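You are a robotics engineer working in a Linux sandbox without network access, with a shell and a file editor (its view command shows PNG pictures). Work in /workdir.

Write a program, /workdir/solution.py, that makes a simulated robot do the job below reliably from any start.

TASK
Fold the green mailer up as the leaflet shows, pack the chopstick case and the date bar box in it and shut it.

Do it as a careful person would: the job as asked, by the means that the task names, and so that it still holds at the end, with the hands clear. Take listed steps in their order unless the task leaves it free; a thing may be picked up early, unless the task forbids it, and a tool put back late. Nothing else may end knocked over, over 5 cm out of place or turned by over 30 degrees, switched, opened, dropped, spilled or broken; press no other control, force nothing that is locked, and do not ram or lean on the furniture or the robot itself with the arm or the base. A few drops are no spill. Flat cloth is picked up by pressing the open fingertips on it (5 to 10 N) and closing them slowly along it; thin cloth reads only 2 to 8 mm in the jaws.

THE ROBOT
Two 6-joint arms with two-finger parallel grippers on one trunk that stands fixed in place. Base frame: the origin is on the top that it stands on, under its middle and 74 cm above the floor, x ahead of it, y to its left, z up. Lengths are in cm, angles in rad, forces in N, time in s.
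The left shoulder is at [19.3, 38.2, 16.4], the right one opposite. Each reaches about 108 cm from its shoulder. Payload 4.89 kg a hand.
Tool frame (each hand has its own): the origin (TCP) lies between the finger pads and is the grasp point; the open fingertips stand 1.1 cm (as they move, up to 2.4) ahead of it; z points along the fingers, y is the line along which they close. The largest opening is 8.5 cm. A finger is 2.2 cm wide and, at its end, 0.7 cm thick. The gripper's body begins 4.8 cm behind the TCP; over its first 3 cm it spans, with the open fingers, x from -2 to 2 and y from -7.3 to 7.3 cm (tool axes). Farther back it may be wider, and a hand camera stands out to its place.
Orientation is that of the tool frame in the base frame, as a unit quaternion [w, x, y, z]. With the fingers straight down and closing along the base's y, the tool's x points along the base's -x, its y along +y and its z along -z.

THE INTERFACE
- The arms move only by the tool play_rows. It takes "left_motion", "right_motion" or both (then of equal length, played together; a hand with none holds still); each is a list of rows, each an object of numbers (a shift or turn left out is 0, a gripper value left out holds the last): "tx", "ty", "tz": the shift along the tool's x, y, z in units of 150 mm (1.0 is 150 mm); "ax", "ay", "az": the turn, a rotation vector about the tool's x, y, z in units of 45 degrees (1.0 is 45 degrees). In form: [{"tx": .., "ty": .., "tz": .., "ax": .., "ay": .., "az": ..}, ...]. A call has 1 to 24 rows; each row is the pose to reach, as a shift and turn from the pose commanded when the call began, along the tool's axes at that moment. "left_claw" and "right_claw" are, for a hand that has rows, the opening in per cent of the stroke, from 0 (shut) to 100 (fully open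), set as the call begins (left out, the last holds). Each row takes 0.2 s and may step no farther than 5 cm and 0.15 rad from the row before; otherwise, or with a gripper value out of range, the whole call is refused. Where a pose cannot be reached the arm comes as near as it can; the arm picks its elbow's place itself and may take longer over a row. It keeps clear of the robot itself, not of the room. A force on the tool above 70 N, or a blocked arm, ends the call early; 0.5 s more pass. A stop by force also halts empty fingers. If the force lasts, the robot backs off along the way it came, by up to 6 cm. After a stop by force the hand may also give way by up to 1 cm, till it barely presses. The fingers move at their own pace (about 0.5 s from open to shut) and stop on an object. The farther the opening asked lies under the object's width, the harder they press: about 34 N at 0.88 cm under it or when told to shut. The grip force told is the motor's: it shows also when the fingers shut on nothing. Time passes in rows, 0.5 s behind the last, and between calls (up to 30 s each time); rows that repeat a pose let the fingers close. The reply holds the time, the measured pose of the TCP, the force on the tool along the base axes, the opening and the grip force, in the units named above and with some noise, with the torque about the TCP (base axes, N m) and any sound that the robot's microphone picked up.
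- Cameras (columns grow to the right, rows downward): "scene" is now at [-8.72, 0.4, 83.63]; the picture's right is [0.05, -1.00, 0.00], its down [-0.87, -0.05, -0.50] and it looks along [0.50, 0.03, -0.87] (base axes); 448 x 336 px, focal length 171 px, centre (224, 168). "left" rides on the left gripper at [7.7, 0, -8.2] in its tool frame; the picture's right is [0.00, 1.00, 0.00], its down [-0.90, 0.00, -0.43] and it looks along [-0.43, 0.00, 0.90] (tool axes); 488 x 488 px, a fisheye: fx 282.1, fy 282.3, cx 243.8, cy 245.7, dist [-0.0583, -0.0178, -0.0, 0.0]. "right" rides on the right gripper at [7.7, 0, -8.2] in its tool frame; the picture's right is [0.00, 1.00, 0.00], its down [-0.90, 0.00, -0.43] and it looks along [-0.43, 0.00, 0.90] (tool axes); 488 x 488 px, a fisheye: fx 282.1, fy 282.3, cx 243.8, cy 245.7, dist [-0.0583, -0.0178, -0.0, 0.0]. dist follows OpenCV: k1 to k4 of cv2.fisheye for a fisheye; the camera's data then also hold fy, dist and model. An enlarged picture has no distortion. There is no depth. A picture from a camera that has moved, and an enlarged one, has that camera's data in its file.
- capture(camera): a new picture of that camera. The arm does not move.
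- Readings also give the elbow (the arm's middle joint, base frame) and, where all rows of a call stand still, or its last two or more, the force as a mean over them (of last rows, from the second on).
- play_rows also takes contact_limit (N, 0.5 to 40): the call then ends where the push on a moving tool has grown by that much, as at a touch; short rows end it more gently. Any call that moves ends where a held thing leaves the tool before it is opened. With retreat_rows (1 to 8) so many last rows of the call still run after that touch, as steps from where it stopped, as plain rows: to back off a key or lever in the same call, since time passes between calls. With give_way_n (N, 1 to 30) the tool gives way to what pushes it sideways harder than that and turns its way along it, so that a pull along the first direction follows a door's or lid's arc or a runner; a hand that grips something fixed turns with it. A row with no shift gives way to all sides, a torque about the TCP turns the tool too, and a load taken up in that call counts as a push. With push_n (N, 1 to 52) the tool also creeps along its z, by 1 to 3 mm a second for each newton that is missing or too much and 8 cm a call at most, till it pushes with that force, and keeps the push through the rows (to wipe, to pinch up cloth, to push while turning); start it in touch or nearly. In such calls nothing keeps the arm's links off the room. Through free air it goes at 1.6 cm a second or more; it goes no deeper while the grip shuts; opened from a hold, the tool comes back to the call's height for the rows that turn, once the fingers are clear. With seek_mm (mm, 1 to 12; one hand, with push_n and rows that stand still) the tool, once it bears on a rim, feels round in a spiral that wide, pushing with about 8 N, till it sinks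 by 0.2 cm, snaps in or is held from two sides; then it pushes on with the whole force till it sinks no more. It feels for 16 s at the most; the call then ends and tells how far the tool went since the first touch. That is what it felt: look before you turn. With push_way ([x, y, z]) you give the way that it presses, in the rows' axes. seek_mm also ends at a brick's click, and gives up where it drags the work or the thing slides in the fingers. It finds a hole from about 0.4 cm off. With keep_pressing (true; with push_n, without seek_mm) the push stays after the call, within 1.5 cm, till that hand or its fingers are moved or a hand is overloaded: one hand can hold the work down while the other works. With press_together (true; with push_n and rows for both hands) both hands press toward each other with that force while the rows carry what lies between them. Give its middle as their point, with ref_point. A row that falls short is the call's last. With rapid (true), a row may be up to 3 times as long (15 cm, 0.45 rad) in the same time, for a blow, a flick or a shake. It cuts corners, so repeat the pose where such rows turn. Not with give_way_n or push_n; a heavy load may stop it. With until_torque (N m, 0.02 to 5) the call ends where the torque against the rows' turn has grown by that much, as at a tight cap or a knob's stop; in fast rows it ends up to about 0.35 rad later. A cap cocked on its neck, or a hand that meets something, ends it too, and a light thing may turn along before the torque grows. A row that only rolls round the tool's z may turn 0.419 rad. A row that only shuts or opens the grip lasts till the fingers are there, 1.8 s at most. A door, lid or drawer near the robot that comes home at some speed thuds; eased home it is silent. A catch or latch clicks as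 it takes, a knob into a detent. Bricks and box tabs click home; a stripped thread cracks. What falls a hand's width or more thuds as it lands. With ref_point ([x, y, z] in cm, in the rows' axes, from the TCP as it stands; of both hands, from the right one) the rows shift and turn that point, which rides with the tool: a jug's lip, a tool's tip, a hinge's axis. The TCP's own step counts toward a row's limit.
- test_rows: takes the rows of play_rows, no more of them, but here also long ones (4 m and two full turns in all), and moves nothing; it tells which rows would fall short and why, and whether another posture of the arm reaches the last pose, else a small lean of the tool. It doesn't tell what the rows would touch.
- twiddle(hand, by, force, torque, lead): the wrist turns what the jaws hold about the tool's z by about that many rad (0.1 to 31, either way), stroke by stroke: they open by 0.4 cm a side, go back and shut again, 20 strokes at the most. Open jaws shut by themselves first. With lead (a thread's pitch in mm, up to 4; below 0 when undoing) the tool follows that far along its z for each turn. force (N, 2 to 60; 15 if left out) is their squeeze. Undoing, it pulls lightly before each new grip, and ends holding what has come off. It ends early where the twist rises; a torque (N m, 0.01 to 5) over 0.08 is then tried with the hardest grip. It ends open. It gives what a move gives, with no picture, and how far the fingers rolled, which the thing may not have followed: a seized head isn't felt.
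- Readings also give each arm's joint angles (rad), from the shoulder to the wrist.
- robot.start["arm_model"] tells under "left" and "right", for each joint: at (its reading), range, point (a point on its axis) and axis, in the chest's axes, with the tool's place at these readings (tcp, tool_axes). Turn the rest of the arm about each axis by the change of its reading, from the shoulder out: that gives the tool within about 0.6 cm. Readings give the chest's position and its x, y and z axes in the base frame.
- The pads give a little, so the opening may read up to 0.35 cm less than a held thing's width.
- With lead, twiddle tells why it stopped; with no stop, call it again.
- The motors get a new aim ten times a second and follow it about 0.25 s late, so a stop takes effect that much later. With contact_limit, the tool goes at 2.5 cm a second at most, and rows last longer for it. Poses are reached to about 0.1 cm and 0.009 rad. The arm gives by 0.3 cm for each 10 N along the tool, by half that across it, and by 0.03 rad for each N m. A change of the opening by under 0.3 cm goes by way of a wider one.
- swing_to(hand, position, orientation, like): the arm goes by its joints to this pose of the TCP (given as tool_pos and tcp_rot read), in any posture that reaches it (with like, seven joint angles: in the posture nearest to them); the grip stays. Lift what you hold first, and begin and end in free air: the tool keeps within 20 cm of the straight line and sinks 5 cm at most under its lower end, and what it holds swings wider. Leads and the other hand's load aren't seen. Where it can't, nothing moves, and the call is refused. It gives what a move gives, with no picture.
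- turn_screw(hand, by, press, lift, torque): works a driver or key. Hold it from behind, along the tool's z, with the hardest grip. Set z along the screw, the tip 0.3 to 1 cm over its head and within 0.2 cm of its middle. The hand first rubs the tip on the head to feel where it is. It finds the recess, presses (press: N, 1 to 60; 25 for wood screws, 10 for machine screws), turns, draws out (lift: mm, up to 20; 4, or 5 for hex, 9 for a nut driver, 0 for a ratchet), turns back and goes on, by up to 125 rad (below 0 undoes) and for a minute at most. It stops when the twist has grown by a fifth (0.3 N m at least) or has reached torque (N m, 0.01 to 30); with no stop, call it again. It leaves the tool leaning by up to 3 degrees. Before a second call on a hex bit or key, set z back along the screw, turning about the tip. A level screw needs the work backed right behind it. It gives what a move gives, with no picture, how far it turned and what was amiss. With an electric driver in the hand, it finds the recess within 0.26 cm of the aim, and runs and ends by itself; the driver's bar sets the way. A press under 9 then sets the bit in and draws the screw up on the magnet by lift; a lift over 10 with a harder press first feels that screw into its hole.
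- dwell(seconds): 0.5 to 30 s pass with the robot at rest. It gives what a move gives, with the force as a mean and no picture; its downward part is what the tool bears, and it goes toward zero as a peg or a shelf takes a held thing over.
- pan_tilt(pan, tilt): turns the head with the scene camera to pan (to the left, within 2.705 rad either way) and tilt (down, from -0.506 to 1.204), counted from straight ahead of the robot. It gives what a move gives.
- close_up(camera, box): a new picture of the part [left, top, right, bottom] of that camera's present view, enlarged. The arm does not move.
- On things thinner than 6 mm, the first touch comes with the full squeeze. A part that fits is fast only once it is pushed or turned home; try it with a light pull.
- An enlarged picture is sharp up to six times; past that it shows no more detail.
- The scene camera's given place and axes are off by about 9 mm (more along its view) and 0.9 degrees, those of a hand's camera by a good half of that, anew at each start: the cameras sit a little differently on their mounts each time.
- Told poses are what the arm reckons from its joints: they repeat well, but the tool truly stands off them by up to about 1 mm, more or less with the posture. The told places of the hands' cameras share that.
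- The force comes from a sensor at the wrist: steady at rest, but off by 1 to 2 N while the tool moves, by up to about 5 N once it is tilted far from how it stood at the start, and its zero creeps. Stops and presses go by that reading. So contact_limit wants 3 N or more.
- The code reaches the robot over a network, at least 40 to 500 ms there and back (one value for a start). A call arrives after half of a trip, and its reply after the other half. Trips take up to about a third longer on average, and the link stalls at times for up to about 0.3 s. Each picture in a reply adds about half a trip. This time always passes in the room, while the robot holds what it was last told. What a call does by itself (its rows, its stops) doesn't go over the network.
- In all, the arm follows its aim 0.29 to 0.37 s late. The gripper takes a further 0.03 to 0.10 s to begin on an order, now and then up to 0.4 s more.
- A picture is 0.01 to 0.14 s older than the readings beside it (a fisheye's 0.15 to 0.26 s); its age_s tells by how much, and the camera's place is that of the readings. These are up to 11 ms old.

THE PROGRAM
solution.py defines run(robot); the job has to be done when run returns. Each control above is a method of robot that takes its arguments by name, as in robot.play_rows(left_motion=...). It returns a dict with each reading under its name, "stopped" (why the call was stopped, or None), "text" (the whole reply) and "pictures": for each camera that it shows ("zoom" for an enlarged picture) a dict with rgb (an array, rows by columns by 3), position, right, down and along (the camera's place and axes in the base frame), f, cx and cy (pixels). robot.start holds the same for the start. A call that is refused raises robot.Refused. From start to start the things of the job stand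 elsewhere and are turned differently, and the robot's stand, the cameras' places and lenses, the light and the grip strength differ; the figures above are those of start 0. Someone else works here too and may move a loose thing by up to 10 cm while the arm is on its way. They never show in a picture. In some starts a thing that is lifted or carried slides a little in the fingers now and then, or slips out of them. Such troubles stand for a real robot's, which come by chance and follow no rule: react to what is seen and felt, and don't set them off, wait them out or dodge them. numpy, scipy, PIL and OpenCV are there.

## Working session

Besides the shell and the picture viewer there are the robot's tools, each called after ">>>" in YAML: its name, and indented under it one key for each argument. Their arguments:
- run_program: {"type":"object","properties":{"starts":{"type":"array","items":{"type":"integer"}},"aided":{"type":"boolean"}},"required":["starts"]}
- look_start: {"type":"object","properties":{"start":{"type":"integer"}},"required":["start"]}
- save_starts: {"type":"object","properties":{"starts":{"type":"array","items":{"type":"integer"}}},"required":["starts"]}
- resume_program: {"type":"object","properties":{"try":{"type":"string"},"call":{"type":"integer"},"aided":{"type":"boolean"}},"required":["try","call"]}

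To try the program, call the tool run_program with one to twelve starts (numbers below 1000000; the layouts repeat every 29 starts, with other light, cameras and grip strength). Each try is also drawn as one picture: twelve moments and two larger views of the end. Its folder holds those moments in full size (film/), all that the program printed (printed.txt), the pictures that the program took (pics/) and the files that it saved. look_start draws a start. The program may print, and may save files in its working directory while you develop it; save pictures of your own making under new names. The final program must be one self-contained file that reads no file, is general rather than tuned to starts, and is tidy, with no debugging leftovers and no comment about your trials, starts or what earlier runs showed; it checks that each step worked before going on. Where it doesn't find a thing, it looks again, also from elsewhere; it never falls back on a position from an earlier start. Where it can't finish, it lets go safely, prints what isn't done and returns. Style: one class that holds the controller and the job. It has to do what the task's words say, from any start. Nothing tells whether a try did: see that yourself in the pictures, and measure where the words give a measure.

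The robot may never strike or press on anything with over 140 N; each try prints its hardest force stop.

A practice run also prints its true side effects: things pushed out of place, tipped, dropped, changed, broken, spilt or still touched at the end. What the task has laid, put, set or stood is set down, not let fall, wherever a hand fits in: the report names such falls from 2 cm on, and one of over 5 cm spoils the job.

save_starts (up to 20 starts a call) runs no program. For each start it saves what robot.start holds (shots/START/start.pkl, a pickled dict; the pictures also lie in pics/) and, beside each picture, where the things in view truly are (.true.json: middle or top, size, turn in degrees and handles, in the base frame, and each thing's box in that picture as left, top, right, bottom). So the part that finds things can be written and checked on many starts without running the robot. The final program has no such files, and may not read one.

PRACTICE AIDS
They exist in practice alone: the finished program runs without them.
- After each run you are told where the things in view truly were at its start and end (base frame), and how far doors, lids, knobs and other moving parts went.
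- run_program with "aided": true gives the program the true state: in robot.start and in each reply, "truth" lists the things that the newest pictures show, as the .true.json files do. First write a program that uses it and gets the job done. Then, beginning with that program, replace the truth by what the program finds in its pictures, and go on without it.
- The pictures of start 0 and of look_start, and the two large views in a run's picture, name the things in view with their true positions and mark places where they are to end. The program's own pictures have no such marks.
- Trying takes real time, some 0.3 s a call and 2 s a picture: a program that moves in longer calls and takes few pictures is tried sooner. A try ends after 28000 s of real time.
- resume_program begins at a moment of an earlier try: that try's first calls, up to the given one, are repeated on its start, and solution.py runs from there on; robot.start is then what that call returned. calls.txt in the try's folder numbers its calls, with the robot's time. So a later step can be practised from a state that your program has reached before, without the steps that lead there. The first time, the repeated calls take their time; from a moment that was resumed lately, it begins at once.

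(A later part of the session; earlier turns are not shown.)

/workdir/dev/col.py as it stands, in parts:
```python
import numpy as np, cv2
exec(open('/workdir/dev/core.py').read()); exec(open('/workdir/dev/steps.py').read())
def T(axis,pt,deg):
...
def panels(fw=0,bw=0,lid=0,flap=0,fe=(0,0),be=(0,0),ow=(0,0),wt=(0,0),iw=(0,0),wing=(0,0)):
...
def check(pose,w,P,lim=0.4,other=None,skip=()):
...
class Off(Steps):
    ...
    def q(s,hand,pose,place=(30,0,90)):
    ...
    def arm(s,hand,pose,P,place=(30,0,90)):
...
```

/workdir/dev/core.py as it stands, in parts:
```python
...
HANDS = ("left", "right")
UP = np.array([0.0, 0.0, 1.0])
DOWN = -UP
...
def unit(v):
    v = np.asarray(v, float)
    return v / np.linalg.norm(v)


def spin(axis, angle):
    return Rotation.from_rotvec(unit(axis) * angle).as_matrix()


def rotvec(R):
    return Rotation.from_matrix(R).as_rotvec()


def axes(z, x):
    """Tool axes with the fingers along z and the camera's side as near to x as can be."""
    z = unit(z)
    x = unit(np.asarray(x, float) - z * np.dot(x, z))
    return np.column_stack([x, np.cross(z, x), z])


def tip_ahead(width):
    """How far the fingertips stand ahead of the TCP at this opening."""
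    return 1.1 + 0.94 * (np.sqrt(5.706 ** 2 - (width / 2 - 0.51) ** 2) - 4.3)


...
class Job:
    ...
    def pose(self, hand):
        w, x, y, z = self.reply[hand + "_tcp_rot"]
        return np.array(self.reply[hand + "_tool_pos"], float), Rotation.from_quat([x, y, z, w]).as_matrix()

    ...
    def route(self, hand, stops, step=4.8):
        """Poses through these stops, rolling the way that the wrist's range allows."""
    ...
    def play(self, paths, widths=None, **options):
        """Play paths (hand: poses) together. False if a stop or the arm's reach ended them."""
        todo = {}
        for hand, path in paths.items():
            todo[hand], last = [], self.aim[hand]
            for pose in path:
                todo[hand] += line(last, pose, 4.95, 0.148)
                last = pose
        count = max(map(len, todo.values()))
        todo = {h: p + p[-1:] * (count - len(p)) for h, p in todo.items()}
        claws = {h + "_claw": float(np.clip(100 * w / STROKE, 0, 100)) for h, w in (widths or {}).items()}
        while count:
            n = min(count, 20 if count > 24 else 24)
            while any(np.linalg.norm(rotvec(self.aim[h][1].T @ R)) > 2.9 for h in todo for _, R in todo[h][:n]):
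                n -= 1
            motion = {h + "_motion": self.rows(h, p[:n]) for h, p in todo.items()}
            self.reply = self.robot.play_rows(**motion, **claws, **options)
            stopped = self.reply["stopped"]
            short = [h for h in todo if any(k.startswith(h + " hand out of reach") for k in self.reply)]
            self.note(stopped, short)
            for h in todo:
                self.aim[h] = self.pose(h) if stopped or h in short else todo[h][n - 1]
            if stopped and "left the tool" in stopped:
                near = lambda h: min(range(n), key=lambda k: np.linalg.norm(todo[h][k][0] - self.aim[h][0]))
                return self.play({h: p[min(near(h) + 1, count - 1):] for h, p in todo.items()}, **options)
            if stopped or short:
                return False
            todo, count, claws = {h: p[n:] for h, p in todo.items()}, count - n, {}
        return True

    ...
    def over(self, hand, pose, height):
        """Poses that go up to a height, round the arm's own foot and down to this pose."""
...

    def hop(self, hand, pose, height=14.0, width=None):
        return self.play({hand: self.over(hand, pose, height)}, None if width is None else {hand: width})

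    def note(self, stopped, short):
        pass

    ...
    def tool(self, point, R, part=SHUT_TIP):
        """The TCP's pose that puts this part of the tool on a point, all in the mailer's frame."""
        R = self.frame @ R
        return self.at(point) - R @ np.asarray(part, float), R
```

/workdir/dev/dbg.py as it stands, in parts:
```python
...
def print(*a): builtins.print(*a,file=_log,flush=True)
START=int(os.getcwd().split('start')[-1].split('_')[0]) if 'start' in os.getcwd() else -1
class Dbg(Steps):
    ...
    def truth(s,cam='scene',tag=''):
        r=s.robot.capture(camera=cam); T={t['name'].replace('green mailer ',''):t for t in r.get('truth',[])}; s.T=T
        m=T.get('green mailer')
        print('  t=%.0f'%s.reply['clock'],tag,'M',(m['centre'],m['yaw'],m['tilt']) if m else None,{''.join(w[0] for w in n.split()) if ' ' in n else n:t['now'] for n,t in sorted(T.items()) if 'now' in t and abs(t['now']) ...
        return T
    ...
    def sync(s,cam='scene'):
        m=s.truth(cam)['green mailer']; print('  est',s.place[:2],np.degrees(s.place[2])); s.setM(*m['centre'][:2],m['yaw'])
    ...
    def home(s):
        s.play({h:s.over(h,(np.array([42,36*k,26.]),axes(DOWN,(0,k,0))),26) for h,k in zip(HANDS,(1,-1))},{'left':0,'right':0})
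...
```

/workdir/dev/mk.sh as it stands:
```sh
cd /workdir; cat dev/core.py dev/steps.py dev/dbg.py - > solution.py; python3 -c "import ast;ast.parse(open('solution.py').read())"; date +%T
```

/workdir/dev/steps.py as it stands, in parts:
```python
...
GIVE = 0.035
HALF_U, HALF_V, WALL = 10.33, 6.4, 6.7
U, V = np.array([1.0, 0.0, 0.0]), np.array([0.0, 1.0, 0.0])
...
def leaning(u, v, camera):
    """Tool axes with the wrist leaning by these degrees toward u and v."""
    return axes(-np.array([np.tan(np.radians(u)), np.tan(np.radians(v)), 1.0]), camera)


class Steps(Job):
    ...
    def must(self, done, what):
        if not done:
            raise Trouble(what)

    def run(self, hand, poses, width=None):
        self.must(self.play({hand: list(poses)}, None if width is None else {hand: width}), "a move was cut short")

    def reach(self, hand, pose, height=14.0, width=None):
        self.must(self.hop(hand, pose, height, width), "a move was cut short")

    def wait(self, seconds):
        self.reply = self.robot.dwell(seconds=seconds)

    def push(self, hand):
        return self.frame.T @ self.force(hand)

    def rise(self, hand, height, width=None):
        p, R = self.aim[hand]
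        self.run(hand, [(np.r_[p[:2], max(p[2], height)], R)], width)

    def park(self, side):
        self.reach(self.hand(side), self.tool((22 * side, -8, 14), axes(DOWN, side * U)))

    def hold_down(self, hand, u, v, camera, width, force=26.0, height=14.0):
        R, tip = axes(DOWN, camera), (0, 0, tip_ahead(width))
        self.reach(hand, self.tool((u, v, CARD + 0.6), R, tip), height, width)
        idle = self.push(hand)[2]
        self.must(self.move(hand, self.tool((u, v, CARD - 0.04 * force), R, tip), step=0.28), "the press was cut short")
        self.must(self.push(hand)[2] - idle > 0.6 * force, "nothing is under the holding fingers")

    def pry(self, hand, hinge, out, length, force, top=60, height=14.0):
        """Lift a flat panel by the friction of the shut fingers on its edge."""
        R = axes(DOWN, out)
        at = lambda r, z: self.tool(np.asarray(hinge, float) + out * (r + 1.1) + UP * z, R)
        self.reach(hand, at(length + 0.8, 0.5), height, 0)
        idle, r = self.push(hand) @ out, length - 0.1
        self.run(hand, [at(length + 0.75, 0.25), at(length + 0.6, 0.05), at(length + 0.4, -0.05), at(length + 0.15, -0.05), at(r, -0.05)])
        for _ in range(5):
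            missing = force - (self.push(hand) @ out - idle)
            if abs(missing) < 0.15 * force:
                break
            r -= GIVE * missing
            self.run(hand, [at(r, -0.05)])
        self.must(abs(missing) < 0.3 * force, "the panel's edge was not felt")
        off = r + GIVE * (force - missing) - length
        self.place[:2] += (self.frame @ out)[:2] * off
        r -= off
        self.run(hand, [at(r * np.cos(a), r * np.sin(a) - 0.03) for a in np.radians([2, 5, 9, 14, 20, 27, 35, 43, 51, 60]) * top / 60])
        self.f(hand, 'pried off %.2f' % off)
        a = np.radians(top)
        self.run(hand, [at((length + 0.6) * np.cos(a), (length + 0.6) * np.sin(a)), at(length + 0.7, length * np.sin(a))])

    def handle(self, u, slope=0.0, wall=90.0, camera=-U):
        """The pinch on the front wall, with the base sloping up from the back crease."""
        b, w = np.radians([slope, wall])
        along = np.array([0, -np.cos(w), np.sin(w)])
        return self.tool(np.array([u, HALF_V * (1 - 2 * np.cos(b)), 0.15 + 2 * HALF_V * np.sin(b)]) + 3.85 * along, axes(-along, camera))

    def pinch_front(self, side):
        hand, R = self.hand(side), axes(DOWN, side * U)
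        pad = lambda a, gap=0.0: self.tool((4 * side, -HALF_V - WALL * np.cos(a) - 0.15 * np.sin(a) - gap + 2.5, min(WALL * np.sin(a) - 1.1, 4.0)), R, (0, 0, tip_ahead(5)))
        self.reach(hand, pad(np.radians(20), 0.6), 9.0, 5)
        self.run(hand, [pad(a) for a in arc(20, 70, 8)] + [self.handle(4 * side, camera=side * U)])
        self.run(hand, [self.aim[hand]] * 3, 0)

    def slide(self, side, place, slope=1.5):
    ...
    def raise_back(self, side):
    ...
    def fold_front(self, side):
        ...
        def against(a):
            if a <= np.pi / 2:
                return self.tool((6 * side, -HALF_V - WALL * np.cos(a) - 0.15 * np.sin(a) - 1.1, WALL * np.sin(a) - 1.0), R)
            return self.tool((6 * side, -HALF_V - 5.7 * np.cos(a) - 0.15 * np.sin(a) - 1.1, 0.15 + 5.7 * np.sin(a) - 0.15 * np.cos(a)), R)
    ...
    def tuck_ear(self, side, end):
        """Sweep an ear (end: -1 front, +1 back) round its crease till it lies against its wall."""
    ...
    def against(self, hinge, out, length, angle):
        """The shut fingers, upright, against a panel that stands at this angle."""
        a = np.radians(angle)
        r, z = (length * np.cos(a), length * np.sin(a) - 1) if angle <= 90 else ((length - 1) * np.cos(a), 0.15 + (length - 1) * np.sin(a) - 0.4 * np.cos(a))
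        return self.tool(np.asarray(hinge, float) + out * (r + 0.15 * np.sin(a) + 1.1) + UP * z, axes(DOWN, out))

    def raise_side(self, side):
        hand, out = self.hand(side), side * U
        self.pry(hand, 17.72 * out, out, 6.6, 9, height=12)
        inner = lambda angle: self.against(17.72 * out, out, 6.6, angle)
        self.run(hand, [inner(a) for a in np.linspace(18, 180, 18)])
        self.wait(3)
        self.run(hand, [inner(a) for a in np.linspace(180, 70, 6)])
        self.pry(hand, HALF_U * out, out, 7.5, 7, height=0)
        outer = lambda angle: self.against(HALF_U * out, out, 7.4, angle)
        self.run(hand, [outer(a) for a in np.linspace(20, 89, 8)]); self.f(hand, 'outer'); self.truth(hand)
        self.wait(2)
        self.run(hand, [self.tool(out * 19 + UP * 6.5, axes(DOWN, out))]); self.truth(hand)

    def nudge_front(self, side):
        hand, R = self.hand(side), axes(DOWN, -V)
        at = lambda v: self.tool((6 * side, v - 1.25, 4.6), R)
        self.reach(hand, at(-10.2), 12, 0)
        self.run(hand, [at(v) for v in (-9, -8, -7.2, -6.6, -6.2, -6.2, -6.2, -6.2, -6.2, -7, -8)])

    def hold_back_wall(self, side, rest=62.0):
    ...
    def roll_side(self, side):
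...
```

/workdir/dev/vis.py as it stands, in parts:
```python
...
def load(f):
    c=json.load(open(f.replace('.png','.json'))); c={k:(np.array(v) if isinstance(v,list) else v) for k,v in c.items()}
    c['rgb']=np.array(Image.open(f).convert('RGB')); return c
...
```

```bash
cd /workdir; python3 - <<'E'
s=open('dev/core.py').read()
old=s[s.index("            for h in todo:\n                self.aim[h] = self.pose(h) if stopped"):s.index("            if stopped or short:\n                return False")]
new='''            meant = dict(self.aim)
            for h in HANDS:
                if stopped or h in short:
                    self.aim[h] = self.pose(h)
                elif h in todo:
                    self.aim[h] = todo[h][n - 1]
            if stopped and "left the tool" in stopped:
                near = lambda h: min(range(n), key=lambda k: np.linalg.norm(todo[h][k][0] - self.aim[h][0]))
                rest = {h: todo[h][min(near(h) + 1, count - 1):] if h in todo else [meant[h]] for h in HANDS}
                return self.play(rest, **options)
'''
s=s.replace(old,new)
old=s[s.index("    def hop(self"):s.index("    def note(self")]
new='''    def settle(self, hand):
        """In free air, make up for what the arm stands off its aim."""
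        goal, (p, R) = self.aim[hand], self.pose(hand)
        if np.linalg.norm(p - goal[0]) < 0.12 and np.linalg.norm(rotvec(R.T @ goal[1])) < 0.012:
            return True
        self.aim[hand] = p, R
        return self.play({hand: [goal]})

    def hop(self, hand, pose, height=14.0, width=None):
        return self.play({hand: self.over(hand, pose, height)}, None if width is None else {hand: width}) and self.settle(hand)

'''
s=s.replace(old,new)
open('dev/core.py','w').write(s)
E
cat > tmp/e7.py <<'E'
exec(open('dev/col.py').read())
o=Off()
box=dict(fw=85,bw=88.5,fe=(90,90),be=(90,90),ow=(90,90),wt=(88,88),iw=(92,92))
P=panels(**box)
print('PACK')
for cam in (1,-1):
  for lu in (15,25,35):
    for v,w,lv in ((-0.3,5.1,0),(-0.0,5.1,-3),(-1.3,3.9,0),(-1.3,3.9,5),(0.6,0,-10),(-4,0,0)):
      R=spin(U,np.radians(-lv))@leaning(lu,0,cam*U)
      p=o.tool((0,v,1.1),R,(0,0,tip_ahead(w)))
      print(cam,lu,v,w,lv,o.q('left',p),o.arm('left',p,P),check(p,w,P,0.6,skip=('pad/base',)))
E
python3 tmp/e7.py
```

```text
PACK
1 15 -0.3 5.1 0 q6  -52 m 13.9 arm/flap -0.8 mast 25 cpl/fw 0.41, cpl/bw 0.60, cpl/lid -0.03
1 15 -0.0 5.1 -3 q6  -53 m 14.3 arm/flap -0.3 mast 26 cpl/fw 0.34, cpl/lid 0.16
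1 15 -1.3 3.9 0 q6  -53 m 14.3 arm/flap -0.3 mast 26 fol/fw 0.33, cpl/fw -0.14
1 15 -1.3 3.9 5 q6  -52 m 13.3 arm/flap -1.4 mast 25 cpl/fw 0.47, cpl/lid 0.25
1 15 0.6 0 -10 q6  -54 m 15.5 arm/flap 1.1 mast 28 
1 15 -4 0 0 q6  -55 m 15.5 arm/flap 0.8 mast 28 fol/fw -0.14, cpl/fw -0.15
1 25 -0.3 5.1 0 q6  -56 m 10.8 arm/flap 1.8 mast 27 cpl/fw 0.28, cpl/bw 0.46, cpl/lid -0.05
1 25 -0.0 5.1 -3 q6  -56 m 11.3 arm/flap 2.2 mast 28 cpl/fw 0.19, cpl/bw 0.53, cpl/lid 0.10
1 25 -1.3 3.9 0 q6  -56 m 11.3 arm/wing+ 2.1 mast 28 fol/fw 0.29, cpl/fw -0.14
1 25 -1.3 3.9 5 q6  -55 m 10.3 arm/flap 1.3 mast 26 cpl/fw 0.27, cpl/lid 0.27
1 25 0.6 0 -10 q6  -58 m 12.5 arm/flap 3.3 mast 29 cpl/fw 0.15
1 25 -4 0 0 q6  -59 m 12.7 arm/wing+ 2.4 mast 30 fol/fw -0.14, cpl/fw -0.14
1 35 -0.3 5.1 0 q6  -59 m  7.9 arm/wing+ 1.1 mast 29 cpl/fw 0.08, cpl/bw 0.25, cpl/lid -0.07
1 35 -0.0 5.1 -3 q6  -59 m  8.4 arm/wing+ 1.3 mast 29 cpl/fw -0.02, cpl/bw 0.33, cpl/lid 0.02
1 35 -1.3 3.9 0 q6  -60 m  8.5 arm/wing+ 1.3 mast 29 fol/fw 0.23, cpl/fw -0.15
1 35 -1.3 3.9 5 q6  -59 m  7.5 arm/wing+ 0.7 mast 28 fol/fw 0.58, cpl/fw -0.02, cpl/lid 0.31
1 35 0.6 0 -10 q6  -61 m  9.5 arm/wing+ 2.4 mast 30 cpl/fw -0.01
1 35 -4 0 0 q6  -62 m 10.1 arm/wing+ 1.7 mast 31 fol/fw -0.15, cpl/fw -0.15
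-1 15 -0.3 5.1 0 q6 -232 m 13.9 arm/flap -0.8 mast 25 cpl/fw 0.41, cpl/bw 0.60, cpl/lid -0.03
-1 15 -0.0 5.1 -3 q6 -233 m 14.3 arm/flap -0.3 mast 26 cpl/fw 0.34, cpl/lid 0.16
-1 15 -1.3 3.9 0 q6 -233 m 14.3 arm/flap -0.4 mast 26 fol/fw 0.33, cpl/fw -0.14
-1 15 -1.3 3.9 5 q6  128 m 13.3 arm/flap -1.4 mast 25 cpl/fw 0.47, cpl/lid 0.25
-1 15 0.6 0 -10 q6 -234 m 15.5 arm/flap 1.1 mast 28 
-1 15 -4 0 0 q6 -235 m 15.5 arm/flap 0.8 mast 28 fol/fw -0.14, cpl/fw -0.15
-1 25 -0.3 5.1 0 q6 -235 m 10.8 arm/flap 1.8 mast 27 cpl/fw 0.28, cpl/bw 0.46, cpl/lid -0.05
-1 25 -0.0 5.1 -3 q6 -236 m 11.3 arm/flap 2.1 mast 28 cpl/fw 0.19, cpl/bw 0.53, cpl/lid 0.10
-1 25 -1.3 3.9 0 q6 -236 m 11.3 arm/wing+ 2.1 mast 28 fol/fw 0.29, cpl/fw -0.14
-1 25 -1.3 3.9 5 q6  125 m 10.3 arm/flap 1.3 mast 26 cpl/fw 0.27, cpl/lid 0.27
-1 25 0.6 0 -10 q6 -238 m 12.5 arm/flap 3.2 mast 29 cpl/fw 0.15
-1 25 -4 0 0 q6 -239 m 12.7 arm/wing+ 2.4 mast 30 fol/fw -0.14, cpl/fw -0.14
-1 35 -0.3 5.1 0 q6 -239 m  8.0 arm/wing+ 1.1 mast 29 cpl/fw 0.08, cpl/bw 0.25, cpl/lid -0.07, box/fe+ 0.47, box/ow+ -0.03, box/wt+ 0.10, box/iw+ 0.19
-1 35 -0.0 5.1 -3 q6 -239 m  8.4 arm/wing+ 1.4 mast 29 cpl/fw -0.02, cpl/bw 0.33, cpl/lid 0.02, box/fe+ 0.42, box/ow+ -0.03, box/wt+ 0.09, box/iw+ 0.11
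-1 35 -1.3 3.9 0 q6 -240 m  8.5 arm/wing+ 1.3 mast 29 fol/fw 0.23, cpl/fw -0.15, box/fe+ 0.41, box/ow+ 0.08, box/wt+ 0.19, box/iw+ 0.34
-1 35 -1.3 3.9 5 q6  121 m  7.5 arm/wing+ 0.7 mast 28 fol/fw 0.58, cpl/fw -0.02, cpl/lid 0.31, box/fe+ 0.56, box/ow+ 0.08, box/wt+ 0.04, box/iw+ 0.19
-1 35 0.6 0 -10 q6 -241 m  9.5 arm/wing+ 2.4 mast 30 cpl/fw -0.01, box/fe+ 0.56, box/ow+ 0.16, box/wt+ -0.03, box/iw+ 0.11
-1 35 -4 0 0 q6 -242 m 10.1 arm/wing+ 1.7 mast 31 fol/fw -0.15, cpl/fw -0.15, box/fe+ 0.49, box/ow+ 0.16, box/wt+ 0.32, box/iw+ 0.47
```

```bash
cd /workdir; cat > tmp/e7.py <<'E'
exec(open('dev/col.py').read())
o=Off()
box=dict(fw=85,bw=88.5,fe=(90,90),be=(90,90),ow=(90,90),wt=(88,88),iw=(92,92))
def wingpose(side,th,ph,tau,s,d):
    th,ph,tau=np.radians([th,ph,tau])
    a=np.array([0,-np.sin(ph),np.cos(ph)]); n=np.array([0,-np.cos(ph),-np.sin(ph)]); w=side*U*np.cos(th)+n*np.sin(th)
    return o.tool(np.array([9.2*side,6.58,6.85])+s*a+d*w,axes(-(a*np.cos(tau)+w*np.sin(tau)),w))
for tau,s,d in ((10,7.5,3.6),(20,7.3,3.3),(30,7.3,3.0)):
  for fl in (45,55):
    print('tau',tau,'flap',fl)
    for th,ph in ((0,-1.5),(30,0),(60,0),(94,0),(94,25),(94,45),(92,54)):
      P=panels(**box,lid=ph+1.5,flap=fl,wing=(th,th)); p=wingpose(1,th,ph,tau,s,d)
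      print('  ',th,ph,o.q('left',p),o.arm('left',p,P),check(p,0.3,P,0.8,other=(wingpose(-1,th,ph,tau,s,d),0.3),skip=('pad/wing+',)))
E
python3 tmp/e7.py
```

```text
tau 10 flap 45
   0 -1.5 q6  -61 m 11.2 arm/flap 7.1 mast 26 fol/wing+ 0.55
   30 0 q6  -94 m 13.9 arm/flap 6.0 mast 28 fol/wing+ 0.55
   60 0 q6 -122 m 16.5 arm/flap 4.7 mast 28 fol/wing+ 0.55, knk/flap 0.48, palm/flap 0.67
   94 0 q6 -151 m 18.9 arm/flap 3.5 mast 27 fol/wing+ 0.55, knk/flap -0.11, cpl/flap -0.12, palm/flap -0.13
   94 25 q6 -163 m 22.7 arm/flap 3.5 mast 32 fol/wing+ 0.55, knk/flap -0.11, cpl/flap -0.12, palm/flap -0.13
   94 45 q6 -171 m 24.4 arm/flap 3.5 mast 34 fol/wing+ 0.55, knk/flap -0.11, cpl/flap -0.12, palm/flap -0.13
   92 54 q6 -173 m 24.8 arm/flap 3.5 mast 35 pad/ow+ 0.54, pad/wt+ 0.31, pad/iw+ 0.46, fol/wing+ 0.55, knk/flap -0.14, cpl/flap -0.14, palm/flap -0.10
tau 10 flap 55
   0 -1.5 q6  -61 m 11.2 arm/flap 7.6 mast 26 fol/wing+ 0.55
   30 0 q6  -94 m 13.9 arm/flap 6.6 mast 28 fol/wing+ 0.55
   60 0 q6 -122 m 16.5 arm/flap 5.2 mast 28 fol/wing+ 0.55, knk/flap 0.36, cpl/flap 0.34
   94 0 q6 -151 m 18.9 arm/flap 4.1 mast 27 fol/wing+ 0.55, knk/flap -0.12, cpl/flap -0.14, palm/flap 0.01
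   94 25 q6 -163 m 22.7 arm/flap 4.1 mast 32 fol/wing+ 0.55, knk/flap -0.12, cpl/flap -0.14, palm/flap 0.00
   94 45 q6 -171 m 24.4 arm/flap 4.1 mast 34 fol/wing+ 0.55, knk/flap -0.12, cpl/flap -0.15, palm/flap 0.00
   92 54 q6 -173 m 24.8 arm/flap 4.1 mast 35 pad/ow+ 0.54, pad/wt+ 0.31, pad/iw+ 0.46, fol/wing+ 0.55, knk/flap -0.11, cpl/flap -0.09, palm/flap 0.07
tau 20 flap 45
   0 -1.5 q6  -69 m  8.3 arm/flap 8.2 mast 27 fol/wing+ 0.53
   30 0 q6 -102 m 12.8 arm/flap 7.0 mast 28 fol/wing+ 0.52
   60 0 q6 -129 m 17.0 arm/flap 5.4 mast 29 fol/wing+ 0.52
   94 0 q6 -154 m 20.4 arm/flap 3.8 mast 29 fol/wing+ 0.52, knk/flap 0.09, cpl/flap 0.40, palm/flap -0.02
   94 25 q6 -166 m 23.7 arm/flap 3.8 mast 32 fol/wing+ 0.52, knk/flap 0.09, cpl/flap 0.40, palm/flap -0.02
   94 45 q6 -174 m 24.8 arm/flap 3.8 mast 34 fol/wing+ 0.52, knk/flap 0.09, cpl/flap 0.40, palm/flap -0.02
   92 54 q6 -176 m 25.0 arm/flap 3.9 mast 35 pad/ow+ 0.59, pad/wt+ 0.37, pad/iw+ 0.52, fol/wing+ 0.52, knk/flap 0.19, knk/wt+ 0.64, knk/iw+ 0.79, cpl/flap 0.61, palm/flap 0.07
tau 20 flap 55
   0 -1.5 q6  -69 m  8.3 arm/flap 8.7 mast 27 fol/wing+ 0.53
   30 0 q6 -102 m 12.8 arm/flap 7.3 mast 28 fol/wing+ 0.52
   60 0 q6 -129 m 17.0 arm/flap 5.7 mast 29 fol/wing+ 0.52
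   94 0 q6 -154 m 20.4 arm/flap 4.0 mast 29 fol/wing+ 0.52, knk/flap -0.12, cpl/flap -0.14, palm/flap 0.11
   94 25 q6 -166 m 23.7 arm/flap 4.0 mast 32 fol/wing+ 0.52, knk/flap -0.12, cpl/flap -0.14, palm/flap 0.11
   94 45 q6 -174 m 24.8 arm/flap 4.0 mast 34 fol/wing+ 0.52, knk/flap -0.12, cpl/flap -0.14, palm/flap 0.11
   92 54 q6 -176 m 25.0 arm/flap 4.1 mast 35 pad/ow+ 0.59, pad/wt+ 0.37, pad/iw+ 0.52, fol/wing+ 0.52, knk/flap -0.08, knk/wt+ 0.64, knk/iw+ 0.79, cpl/flap -0.12, palm/flap 0.19
tau 30 flap 45
   0 -1.5 q6  -79 m  5.6 arm/wing+ 9.1 mast 27 fol/wing+ 0.26, knk/wing+ 0.69
   30 0 q6 -112 m 12.0 arm/flap 8.1 mast 29 fol/wing+ 0.26, knk/wing+ 0.69
   60 0 q6 -136 m 17.6 arm/flap 6.4 mast 29 fol/wing+ 0.26, knk/wing+ 0.69
   94 0 q6 -158 m 21.8 arm/flap 4.6 mast 29 fol/wing+ 0.26, knk/wing+ 0.69
   94 25 q6 -170 m 24.3 arm/flap 4.6 mast 32 fol/wing+ 0.25, knk/wing+ 0.69
   94 45 q6 -178 m 25.0 arm/flap 4.6 mast 34 fol/wing+ 0.25, knk/wing+ 0.69
   92 54 q6 -180 m 25.0 arm/flap 4.7 mast 35 pad/ow+ 0.78, pad/wt+ 0.58, pad/iw+ 0.73, fol/wt+ 0.72, fol/wing+ 0.25, knk/fw 0.51, knk/fe+ 0.48, knk/ow+ 0.32, knk/wt+ 0.15, knk/iw+ 0.30, knk/wing+ 0.69, cam/table -0.3
tau 30 flap 55
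   0 -1.5 q6  -79 m  5.6 arm/wing+ 9.1 mast 27 fol/wing+ 0.26, knk/wing+ 0.69
   30 0 q6 -112 m 12.0 arm/flap 8.3 mast 29 fol/wing+ 0.26, knk/wing+ 0.69
   60 0 q6 -136 m 17.6 arm/flap 6.4 mast 29 fol/wing+ 0.26, knk/wing+ 0.69
   94 0 q6 -158 m 21.8 arm/flap 4.6 mast 29 fol/wing+ 0.26, knk/flap 0.42, knk/wing+ 0.69, cpl/flap 0.73, palm/flap 0.38
   94 25 q6 -170 m 24.3 arm/flap 4.6 mast 32 fol/wing+ 0.25, knk/flap 0.42, knk/wing+ 0.69, cpl/flap 0.73, palm/flap 0.38
   94 45 q6 -178 m 25.0 arm/flap 4.6 mast 34 fol/wing+ 0.25, knk/flap 0.42, knk/wing+ 0.69, cpl/flap 0.73, palm/flap 0.38
   92 54 q6 -180 m 25.0 arm/flap 4.6 mast 35 pad/ow+ 0.78, pad/wt+ 0.58, pad/iw+ 0.73, fol/wt+ 0.72, fol/wing+ 0.25, knk/fw 0.51, knk/flap 0.52, knk/fe+ 0.48, knk/ow+ 0.32, knk/wt+ 0.15, knk/iw+ 0.30, knk/wing+ 0.69, palm/flap 0.46, cam/table -0.3
```

```bash
cd /workdir; cat > tmp/e8.py <<'E'
import json,glob,numpy as np,pickle
for k in range(29):
    T={}
    for f in glob.glob(f'shots/{k}/**/*.true.json',recursive=True):
        d=json.load(open(f)); d=d if isinstance(d,list) else d.get('things',d)
        for t in d: T[t['name']]=t
    s=f'{k:2d} '
    for n in ('green mailer','chopstick case','date bar box'):
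        t=T.get(n)
        if not t: s+=' | --- hidden ---            '; continue
        c=np.array(t['centre'][:2]); s+=' | (%5.1f %5.1f) %4.0f'%(*c,t['yaw'])
        if n!='green mailer':
            b=np.array([6,42*np.sign(c[1])]); r=c-b
            s+=' r%3.0f rel%3.0f'%(np.linalg.norm(r),abs((t['yaw']-np.degrees(np.arctan2(r[1],r[0]))+90)%180-90))
    print(s)
print([ (t['name'],t.get('size')) for t in T.values()][:30])
E
python3 tmp/e8.py
```

```text
 0  | ( 25.3   2.1)   79 | ( 20.5 -36.6)  145 r 15 rel 55 | ( 19.1  33.5)   45 r 16 rel 78
 1  | ( 22.7 -14.8)  110 | ( 30.6 -46.6)  152 r 25 rel 17 | (  5.6  18.8)  151 r 23 rel 62
 2  | ( 24.6  -4.5)  110 | ( 22.0 -38.6)   -6 r 16 rel 18 | (  8.9  26.8)   23 r 15 rel 78
 3  | ( 18.8  -2.7)  117 | ( 22.5 -37.9)   79 r 17 rel 65 | ( 15.7  28.4)   -5 r 17 rel 50
 4  | ( 25.6   5.9)  100 | ( 24.5 -31.5)   32 r 21 rel  2 | ( 26.3  36.0)   27 r 21 rel 43
 5  | ( 26.3 -10.4)   99 | ( 20.2 -43.5)  -30 r 14 rel 24 | ( 16.0  25.9)  117 r 19 rel  5
 6  | ( 23.7  -9.4)   70 | ( 23.4 -43.8)   23 r 17 rel 29 | ( 17.4  27.6)  -34 r 18 rel 18
 7  | ( 21.1  -7.8)   55 | ( 27.0 -36.6)   98 r 22 rel 84 | (  1.8  28.1)    3 r 15 rel 70
 8  | ( 26.5  -7.2)   83 | ( 22.7 -41.1)  131 r 17 rel 52 | ( 19.4  30.5)  -35 r 18 rel  6
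 9  | ( 24.8  11.2)   94 | (  8.2 -22.8) -163 r 19 rel 66 | ( 26.0  46.2)  144 r 20 rel 48
10  | ( 22.9   7.7)   82 | (  6.3 -20.8)  -78 r 21 rel 13 | ( 24.0  44.3)   54 r 18 rel 47
11  | ( 26.2  -7.1)  113 | ( 23.6 -37.5)  165 r 18 rel 29 | ( 19.5  36.1) -131 r 15 rel 73
12  | ( 24.9   0.6)   83 | (  3.7 -27.5)  166 r 15 rel 67 | ( 28.9  41.9)   20 r 23 rel 20
13  | ( 26.2   4.2)  107 | ( 20.8 -36.7)   30 r 16 rel 10 | (  4.8  26.1)   28 r 16 rel 58
14  | ( 25.2 -12.0)   98 | ( 29.8 -53.3)  125 r 26 rel 30 | ( 19.4  31.2) -180 r 17 rel 39
15  | ( 10.0 -17.4)  -99 | ( 23.6  12.8) -168 r 34 rel 71 | ( 19.9 -43.7)   68 r 14 rel 75
16  | ( 21.5   2.3)   72 | ( 13.5 -28.6)  -35 r 15 rel 84 | ( 32.9  35.9)   33 r 28 rel 46
17  | ( 28.4  -8.7)   64 | ( 18.8 -42.3)   93 r 13 rel 86 | (  3.2  21.0)  -24 r 21 rel 74
18  | ( 28.6  -6.3)  125 | ( 33.9 -60.1)   35 r 33 rel 68 | ( 14.2  24.2)  177 r 20 rel 62
19  | ( 25.3   6.0)   96 | ( 22.1 -34.4)  121 r 18 rel 84 | (  6.5  26.5) -160 r 16 rel 72
20  | ( 23.8   7.0)  107 | (  1.2 -23.1) -142 r 20 rel 66 | ( 20.3  39.0)   98 r 15 rel 70
21  | ( 26.3   6.7)   76 | (  3.9 -20.8)  -32 r 21 rel 52 | ( 24.3  36.4) -160 r 19 rel 37
22  | ( 25.7  -3.5)   67 | ( 34.0 -40.0) -105 r 28 rel 71 | ( 14.2  26.4)   20 r 18 rel 82
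23  | ( 11.6 -23.3)  -94 | ( 20.2  17.4)   71 r 28 rel 49 | ( 25.2 -52.0)   32 r 22 rel 60
24  | ( 24.5   3.3)  106 | ( 18.0 -32.3) -108 r 15 rel 33 | ( 22.3  44.1)    2 r 16 rel  5
25  | ( 12.1  18.0)  -99 | ( 28.0  48.7)    2 r 23 rel 15 | ( 28.9  -9.3)  -10 r 40 rel 65
26  | ( 21.6   3.8)   92 | ( 19.6 -33.0)  -61 r 16 rel 86 | ( 31.7  33.7)   55 r 27 rel 73
27  | ( 28.6  -5.1)   67 | ( 28.5 -36.7)  162 r 23 rel 31 | (  1.4  19.9)   26 r 23 rel 52
28  | ( 23.6  -2.6)   62 | ( 27.0 -38.5) -168 r 21 rel  3 | ( 21.8  37.3)   86 r 16 rel 77
[('green mailer', [20.6, 12.8, 0.3]), ('chopstick case', [14.0, 3.4, 1.9]), ('green mailer inside', [16.2, 10.1]), ('date bar box', [10.5, 4.6, 2.0]), ('green mailer right inner wall', None), ('green mailer right front ear', None), ('green mailer right wall top', None), ('green mailer right outer wall', None), ('green mailer right back ear', None), ('green mailer left front ear', None), ('green mailer front wall', None)]
```

```bash
cd /workdir; ls runs/004* runs/015*; for f in runs/004*/log.txt runs/004*/printed.txt runs/015*/log.txt; do echo $f; head -c 1200 $f; echo; done; grep -l test_rows runs/*/solution.py
```

```text
runs/004_start15:
calls.txt
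film
film.png
pics
printed.txt
solution.py

runs/015_start0:
calls.txt
film
film.png
log.txt
pics
printed.txt
solution.py
runs/004*/log.txt

runs/004_start15/printed.txt
taken
2.92 times; it has an f, cx and cy of its own
['Refused', 'start']

runs/015_start0/log.txt
('base', [-1, 0, 0]) | right hand would fall short: row 12, 13, 14, 15, 16, 17, 18, 19, 20 (row 12: the arm would meet the robot's body; short by 1.2 cm and 0.0 rad; no clear posture reaches the last pose from here; it does with the tool turned by [-0.524, 0.0, 0.0] rad about the base axes)
('hand', [-1, 0, 0]) | right hand would fall short: row 19, 20, 21, 22, 23, 24 (row 19: the arm would meet the other arm; short by 1.2 cm and 0.0 rad; no clear posture reaches the last pose from here; it does with the tool turned by [0.0, 0.524, 0.0] rad about the base axes)
('mast', [-1, 0, 0]) | right hand would fall short: row 18, 19, 20, 21, 22, 23, 24 (row 18: the arm would meet the robot's body; short by 0.7 cm and 0.0 rad; no clear posture reaches the last pose from here)
('base', [0, -1, 0]) | right hand would fall short: row 12, 13, 14, 15, 16, 17, 18, 19, 20 (row 12: the arm would meet the robot's body; short by 1.2 cm and 0.0 rad; no clear posture reaches the last pose from here; it does with the tool turned by [-0.524, 0.0, 0.0] rad about the base axes)
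('hand', [0, -1, 0]) | right hand would fall short: row 19, 20, 21, 22, 23, 24 (row 19: the arm would meet the other arm; short by 1
runs/015_start0/solution.py
runs/024_start0/solution.py
runs/024_start29/solution.pyhead: cannot open 'runs/004*/log.txt' for reading: No such file or directory
```

```bash
cd /workdir; python3 - <<'E'
s=open('dev/steps.py').read()
s=s.replace("""        inner = lambda angle: self.against(17.72 * out, out, 6.6, angle)""","""        inner = lambda angle: self.against(17.72 * out - V, out, 6.6, angle)""")
s=s.replace("""self.against(HALF_U * out, out, 7.4, angle)""","""self.against(HALF_U * out - V, out, 7.4, angle)""")
old=s[s.index("        p, R = self.aim[hand]\n        self.run(hand, [(p - R[:, 2] * d, R) for d in (0, 0, 0.5"):]
new='''        p, R = self.aim[hand]
        self.run(hand, [(p + UP * GIVE * max(self.push(hand)[2] - 18, 0), R)]); self.f(hand, 'eased')

    def let_go(self, hand, width=2.5, way=9.0):
        """Ease off, open the jaws and draw the fingers straight back."""
        p, R = self.pose(hand)
        self.run(hand, [(p, R)])
        self.run(hand, [(p - R[:, 2] * d, R) for d in (0, 0, 0.5, 1.5, 4, way)], width)

    def on_lid(self, shut, u, along, out=0.0):
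        """A point by the lid, along it from its hinge and out from its inner face, and those two ways."""
        a = np.radians(shut)
        way, inward = np.array([0, -np.sin(a), np.cos(a)]), np.array([0, -np.cos(a), -np.sin(a)])
        return np.array([u, HALF_V + 0.15, WALL + 0.15]) + along * way + out * inward, way, inward

    def hold_side(self, side):
        hand, R = self.hand(side), leaning(0, -12, -V)
        self.reach(hand, self.tool((10 * side, -3.2, 9), R), 14, 3.5)
        self.run(hand, [self.tool((10 * side, -2.2, 4.2), R)])
        self.run(hand, [self.aim[hand]] * 3, 0); self.f(hand, 'side held')

    def fold_flap(self, side, turn=100):
        hand = self.hand(side)

        def pinch(angle, radius=1.7):
            way = self.on_lid(angle, 0, 0)[1]
            return self.tool(self.on_lid(-1.5, 4 * side, LID)[0] + radius * way, axes(-way, side * U))
        self.reach(hand, pinch(0, 8), 31, 5)
        self.run(hand, [pinch(0)])
        self.run(hand, [pinch(0)] * 3, 0); self.f(hand, 'flap pinched')
        self.run(hand, [pinch(a) for a in np.linspace(0, turn, 18)]); self.f(hand, 'flap over'); self.truth()
        self.wait(2)
        self.run(hand, [pinch(a) for a in np.linspace(turn, 55, 8)])
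        self.let_go(hand, 3); self.truth()

    def both(self, poses, width=None):
        """Play poses (a function of the side) with both hands."""
        paths = {self.hand(side): self.route(self.hand(side), poses(side)) for side in (1, -1)}
        self.must(self.play(paths, None if width is None else dict.fromkeys(HANDS, width)), "a move was cut short")

    def fold_wings(self, tilt=32, shut=54):
        def pinch(side, turn, shut=0.0, back=0.0):
            root, way, inward = self.on_lid(shut, 9.2 * side, 7.4)
            t, lean = np.radians([turn, tilt])
            wing = side * U * np.cos(t) + inward * np.sin(t)
            R = axes(-way * np.cos(lean) - wing * np.sin(lean), -wing)
            return self.tool(root + 2.9 * wing - back * R[:, 2], R)
        for side in (1, -1):
            self.reach(self.hand(side), pinch(side, 0, -1, 8), 26, 3.5)
        self.both(lambda side: [pinch(side, 0, -1, 4), pinch(side, 0, -1)])
        self.both(lambda side: [pinch(side, 0, -1)] * 3, 0); self.f('left', 'wings pinched'); self.f('right'); self.truth()
        self.both(lambda side: [pinch(side, t) for t in np.linspace(0, 96, 17)]); self.f('left', 'wings in'); self.f('right'); self.truth()
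        self.both(lambda side: [pinch(side, 96, a) for a in np.linspace(0, 28, 6)]); self.f('left', 'lid 28'); self.f('right'); self.truth()
        self.both(lambda side: [pinch(side, 94, a) for a in np.linspace(28, shut, 7)]); self.f('left', 'lid down'); self.f('right'); self.truth()
        self.wait(3)
        self.both(lambda side: [pinch(side, 94, shut)] * 3, 1.8); self.truth()
        self.both(lambda side: [pinch(side, 94, shut, d) for d in (2, 5, 9, 13)]); self.truth()

    def back_stop(self, side):
        hand, R = self.hand(side), leaning(30 * side, 0, side * U)
        self.reach(hand, self.tool((0, HALF_V + 3.2, 4.5), R), 24, 0)
        self.run(hand, [self.tool((0, HALF_V + 1.55, 4.5), R)]); self.f(hand, 'stop')

    def tuck_flap(self, side, shut=54):
        hand, width = self.hand(side), 6.0

        def jaws(flap, radius, lean, shut=shut, gap=0.0):
            _, way, inward = self.on_lid(shut + flap, 0, 0)
            R = leaning(0, -lean, side * U)
            point = self.on_lid(shut, 0, LID)[0] + radius * way - (0.15 + gap) * inward
            return self.tool(point, R, (0, -np.sign(R[1, 1]) * width / 2, tip_ahead(width)))
        self.reach(hand, jaws(45, 5.4, 40, gap=2), 22, width)
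        for keys in ([(50, 5.4, 42), (58, 5.4, 42), (66, 5.3, 42), (74, 5.1, 42), (82, 4.8, 38)], [(90, 4.4, 32), (98, 4.0, 24), (106, 3.6, 14), (113, 3.2, 3)]):
            self.run(hand, [jaws(*k) for k in keys]); self.f(hand, 'flap'); self.truth()
        self.run(hand, [jaws(113, 3.2, 3 + a - shut, a) for a in np.linspace(shut, 70, 6)]); self.f(hand, 'tucked'); self.truth()
        p, R = self.aim[hand]
        self.run(hand, [(p + self.frame @ (V * -d + UP * h), R) for d, h in ((0.7, 0.3), (1.4, 1), (2, 3), (2, 7))]); self.truth()
        R = leaning(0, -5, side * U)
        press = lambda a: self.tool(self.on_lid(a, 0, 9.5, -0.3)[0], R)
        self.run(hand, [press(45), press(55)], 0)
        for a in ((62, 70, 78, 84), (88, 90), (92,), (94,)):
            self.run(hand, [press(k) for k in a]); self.f(hand, 'press'); self.truth()
        self.wait(3)
        self.rise(hand, 16); self.truth()
'''
s=s.replace(old,new).replace("HALF_U, HALF_V, WALL = 10.33, 6.4, 6.7","HALF_U, HALF_V, WALL, LID = 10.33, 6.4, 6.7, 12.5")
open('dev/steps.py','w').write(s)
E
cat > tmp/e7.py <<'E'
exec(open('dev/col.py').read())
box=dict(fw=85,bw=88.5,fe=(90,90),be=(90,90),ow=(90,90),wt=(88,88),iw=(92,92))
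o=Off()
def pinch(side,turn,shut=0.0,back=0.0,tilt=32):
    root, way, inward = o.on_lid(shut, 9.2 * side, 7.4)
    t, lean = np.radians([turn, tilt])
    wing = side * U * np.cos(t) + inward * np.sin(t)
    R = axes(-way * np.cos(lean) - wing * np.sin(lean), -wing)
    return o.tool(root + 2.9 * wing - back * R[:, 2], R)
for th,ph,b,w in ((0,-1,8,3.5),(0,-1,0,3.5),(30,0,0,.3),(60,0,0,.3),(96,0,0,.3),(96,28,0,.3),(94,54,0,1.8),(94,54,4,1.8),(94,54,9,1.8)):
    P=panels(**box,lid=ph+1.5,flap=55,wing=(th,th)); p=pinch(1,th,ph,b)
    print('  ',th,ph,b,o.q('left',p),o.arm('left',p,P),check(p,w,P,0.6,other=(pinch(-1,th,ph,b),w),skip=('pad/wing+',)))
def jaws(flap, radius, lean, shut=54, gap=0.0,side=-1,width=6):
    _, way, inward = o.on_lid(shut + flap, 0, 0)
    R = leaning(0, -lean, side * U)
    point = o.on_lid(shut, 0, LID)[0] + radius * way - (0.15 + gap) * inward
    return o.tool(point, R, (0, -np.sign(R[1, 1]) * width / 2, tip_ahead(width)))
stop=o.tool((0, HALF_V + 1.55, 4.5), leaning(30,0,U))
P=panels(**box,lid=55.5,flap=55,wing=(90,90)); print('stop',o.q('left',stop),o.arm('left',stop,P),check(stop,0,P,0.8))
for k in [(50, 5.4, 42), (58, 5.4, 42), (66, 5.3, 42), (74, 5.1, 42), (82, 4.8, 38),(90, 4.4, 32), (98, 4.0, 24), (106, 3.6, 14), (113, 3.2, 3),(113,3.2,19,70)]:
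    sh=k[3] if len(k)>3 else 54
    P=panels(**box,lid=sh+1.5,flap=k[0],wing=(90,90)); p=jaws(*k)
    print(k,o.q('right',p),check(p,6,P,1.2,other=(stop,0)))
E
python3 tmp/e7.py
```

```text
   0 -1 8 q6   82 m  8.1 arm/wing+ 17.1 mast 29 
   0 -1 0 q6   99 m  5.4 arm/wing+ 9.1 mast 27 
   30 0 0 q6   67 m 12.0 arm/flap 8.5 mast 29 fol/wing+ 0.27
   60 0 0 q6   43 m 17.8 arm/flap 6.7 mast 29 fol/wing+ 0.27
   96 0 0 q6   20 m 22.2 arm/flap 4.7 mast 29 fol/wing+ 0.28, knk/flap 0.54, palm/flap 0.52
   96 28 0 q6    7 m 24.7 arm/flap 4.7 mast 33 fol/wing+ 0.28, knk/flap 0.52, palm/flap 0.51
   94 54 0 q6   -2 m 25.0 arm/flap 4.8 mast 35 knk/fw 0.43, knk/flap 0.56, knk/fe+ 0.45, knk/ow+ 0.25, knk/wt+ 0.11, knk/iw+ 0.30, palm/flap 0.59
   94 54 4 q6   -2 m 25.0 arm/flap 8.5 mast 39 knk/flap 0.55
   94 54 9 q6   -2 m 24.6 arm/flap 13.4 mast 43 
stop q6  -49 m  5.9 arm/lid 6.4 mast 22 pad/bw 0.06, pad/lid 0.08, fol/bw 0.23, fol/lid -0.15, knk/bw 0.23, knk/lid 0.15, cpl/lid -0.14
(50, 5.4, 42) q6  -68 m 25.0 pad/flap -0.11
(58, 5.4, 42) q6  -68 m 25.0 pad/flap -0.14
(66, 5.3, 42) q6  -67 m 25.0 pad/flap -0.14
(74, 5.1, 42) q6  -67 m 25.0 pad/lid 0.90, pad/flap -0.03
(82, 4.8, 38) q6  -65 m 24.9 pad/lid 0.87, pad/flap 0.02
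(90, 4.4, 32) q6  -62 m 24.6 pad/lid 1.00, pad/flap 0.02
(98, 4.0, 24) q6  -58 m 23.9 pad/lid 1.05, pad/flap 0.02
(106, 3.6, 14) q6  -53 m 22.7 pad/lid 0.93, pad/flap 0.02, pad/OTHER 1.8
(113, 3.2, 3) q6  -48 m 21.1 pad/lid 0.61, pad/flap 0.03, pad/OTHER 1.4
(113, 3.2, 19, 70) q6  -55 m 22.9 pad/lid 0.62, pad/flap 0.03
```

```bash
cd /workdir; python3 - <<'E'
s=open('dev/steps.py').read()
s=s.replace("leaning(30 * side, 0, side * U)\n        self.reach(hand, self.tool((0, HALF_V + 3.2, 4.5), R), 24, 0)\n        self.run(hand, [self.tool((0, HALF_V + 1.55, 4.5), R)])","leaning(30 * side, 0, V)\n        self.reach(hand, self.tool((0, HALF_V + 3.2, 4.5), R), 24, 0)\n        self.run(hand, [self.tool((0, HALF_V + 1.45, 4.5), R)])")
s=s.replace("9.2 * side, 7.4)","9.2 * side, 7.8)").replace("root + 2.9 * wing","root + 2.8 * wing")
s=s.replace("[(50, 5.4, 42), (58, 5.4, 42), (66, 5.3, 42), (74, 5.1, 42), (82, 4.8, 38)]","[(48, 5, 42), (56, 5, 42), (65, 5, 42), (74, 5, 42), (82, 4.8, 38)]").replace("jaws(45, 5.4, 40, gap=2)","jaws(45, 5, 42, gap=2)").replace("(113, 3.2, 3)]","(113, 3.2, 0)]").replace("jaws(113, 3.2, 3 + a - shut, a)","jaws(113, 3.2, a - shut, a)")
open('dev/steps.py','w').write(s)
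E
python3 - <<'E' > tmp/items.txt
import json,glob,numpy as np
L=[]
for k in range(29):
    T={}
    for f in glob.glob(f'/workdir/shots/{k}/**/*.true.json',recursive=True):
        d=json.load(open(f)); d=d if isinstance(d,list) else d.get('things',d)
        for t in d: T[t['name']]=t
    for n in ('chopstick case','date bar box'):
        t=T[n]; x,y=t['centre'][:2]; a=t['yaw']
        if y>0: y,a=-y,-a
        L.append((k,n[0],x,y,a))
print('ITEMS=',L)
E
(cat tmp/items.txt; cat <<'E'
import re
def probe(b,robot):
    def test(h,pose,w):
        path=b.over(h,pose,16); n=len(path); idx=sorted(set(np.linspace(0,n-1,min(n,10)).round().astype(int)))
        t=robot.test_rows(**{h+'_motion':b.rows(h,[path[i] for i in idx])})['text']
        if 'every row' in t: return 'ok'
        m=re.search(r'short: row ([\d, ]+) \(row \d+: (.*?); short by ([\d.]+) cm and ([\d.]+)',t)
        if not m: return t[:80]
        rows=[int(x) for x in m.group(1).split(',')]; why=m.group(2)
        c='B' if 'body' in why else 'O' if 'other arm' in why else 'S' if 'itself' in why else 'J' if 'joint' in why else 'R' if 'reach' in why or 'far' in why else why[:25]
        WHY.add(why)
        return c+('%.0f'%float(m.group(3)))+('' if rows[-1]==len(idx) else 'p')+('*' if 'no clear posture' not in t and 'no posture' not in t and rows[-1]==len(idx) else '')
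    WHY=set()
    b.home(); b.play({h:[b.aim[h]]*2 for h in HANDS},{'left':5,'right':5})
    res={}
    for h in ('right','left'):
        if h=='left':
            for ang in (-40,-80,-120):
                a=np.radians(ang); d=np.array([np.cos(a),np.sin(a),0]); print(b.hop('right',(np.array([6,-42,34])+36*d,axes(DOWN,spin(UP,a)@[0,-1,0])),34),b.reply['right_joint angles'])
            robot.capture(camera='scene')
        for k,n,x,y,a in ITEMS:
            o=[]
            out=unit(np.array([x-6,y+42,0])); ax=spin(UP,np.radians(a))@U; ax=ax*np.sign(ax@out)
            for lean in (25,0,-25):
                for cam in (1,-1):
                    z=-(UP*np.cos(np.radians(lean))+ax*np.sin(np.radians(lean))); R=axes(z,cam*ax)
                    o.append(test(h,(np.array([x,y,0.9])-2.1*z,R),5))
                    if o[-1]=='ok': 
                        if cam==1: o.append('-')
                        break
            res[k,n,h]=o
    for k,n,x,y,a in ITEMS: print(k,n,'r%.0f'%np.hypot(x-6,y+42),'near',' '.join(res[k,n,'right']),'| far',' '.join(res[k,n,'left']))
    print(WHY)
def main(b,robot):
    if START==29: return probe(b,robot)
    b.sync(); b.home(); P=(30,0,np.pi/2)
    b.hold_down('left',3.5,2.2,U,6); b.pry('right',(2.5,-6.4,0),-V,6.7,12); b.pinch_front(-1); b.rise('left',14)
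    b.slide(-1,P); b.raise_back(-1); b.slide(-1,P); b.fold_front(-1); b.park(-1); b.park(1); b.sync()
    b.hold_down('left',6.5,0,U,7,22); b.tuck_ear(-1,1); b.tuck_ear(-1,-1); b.park(-1); b.park(1); b.sync()
    b.hold_down('right',-6.5,0,-U,7,22); b.tuck_ear(1,1); b.tuck_ear(1,-1); b.truth()
    b.raise_side(1); b.nudge_front(1); b.park(1); b.rise('right',14); b.sync()
    b.hold_back_wall(-1); b.roll_side(1); b.let_go('right'); b.sync()
    b.raise_side(-1); b.roll_side(-1); b.let_go('right'); b.park(-1); b.let_go('left'); b.park(1); b.sync()
    b.hold_side(1); b.fold_flap(-1); b.let_go('left',3.5); b.sync()
    b.fold_wings(); b.park(-1); b.sync()
    b.back_stop(1); b.tuck_flap(-1); b.park(-1); b.rise('left',20); b.park(1); b.wait(5); b.truth()
E
) | bash dev/mk.sh
```

```text
15:57:31
```

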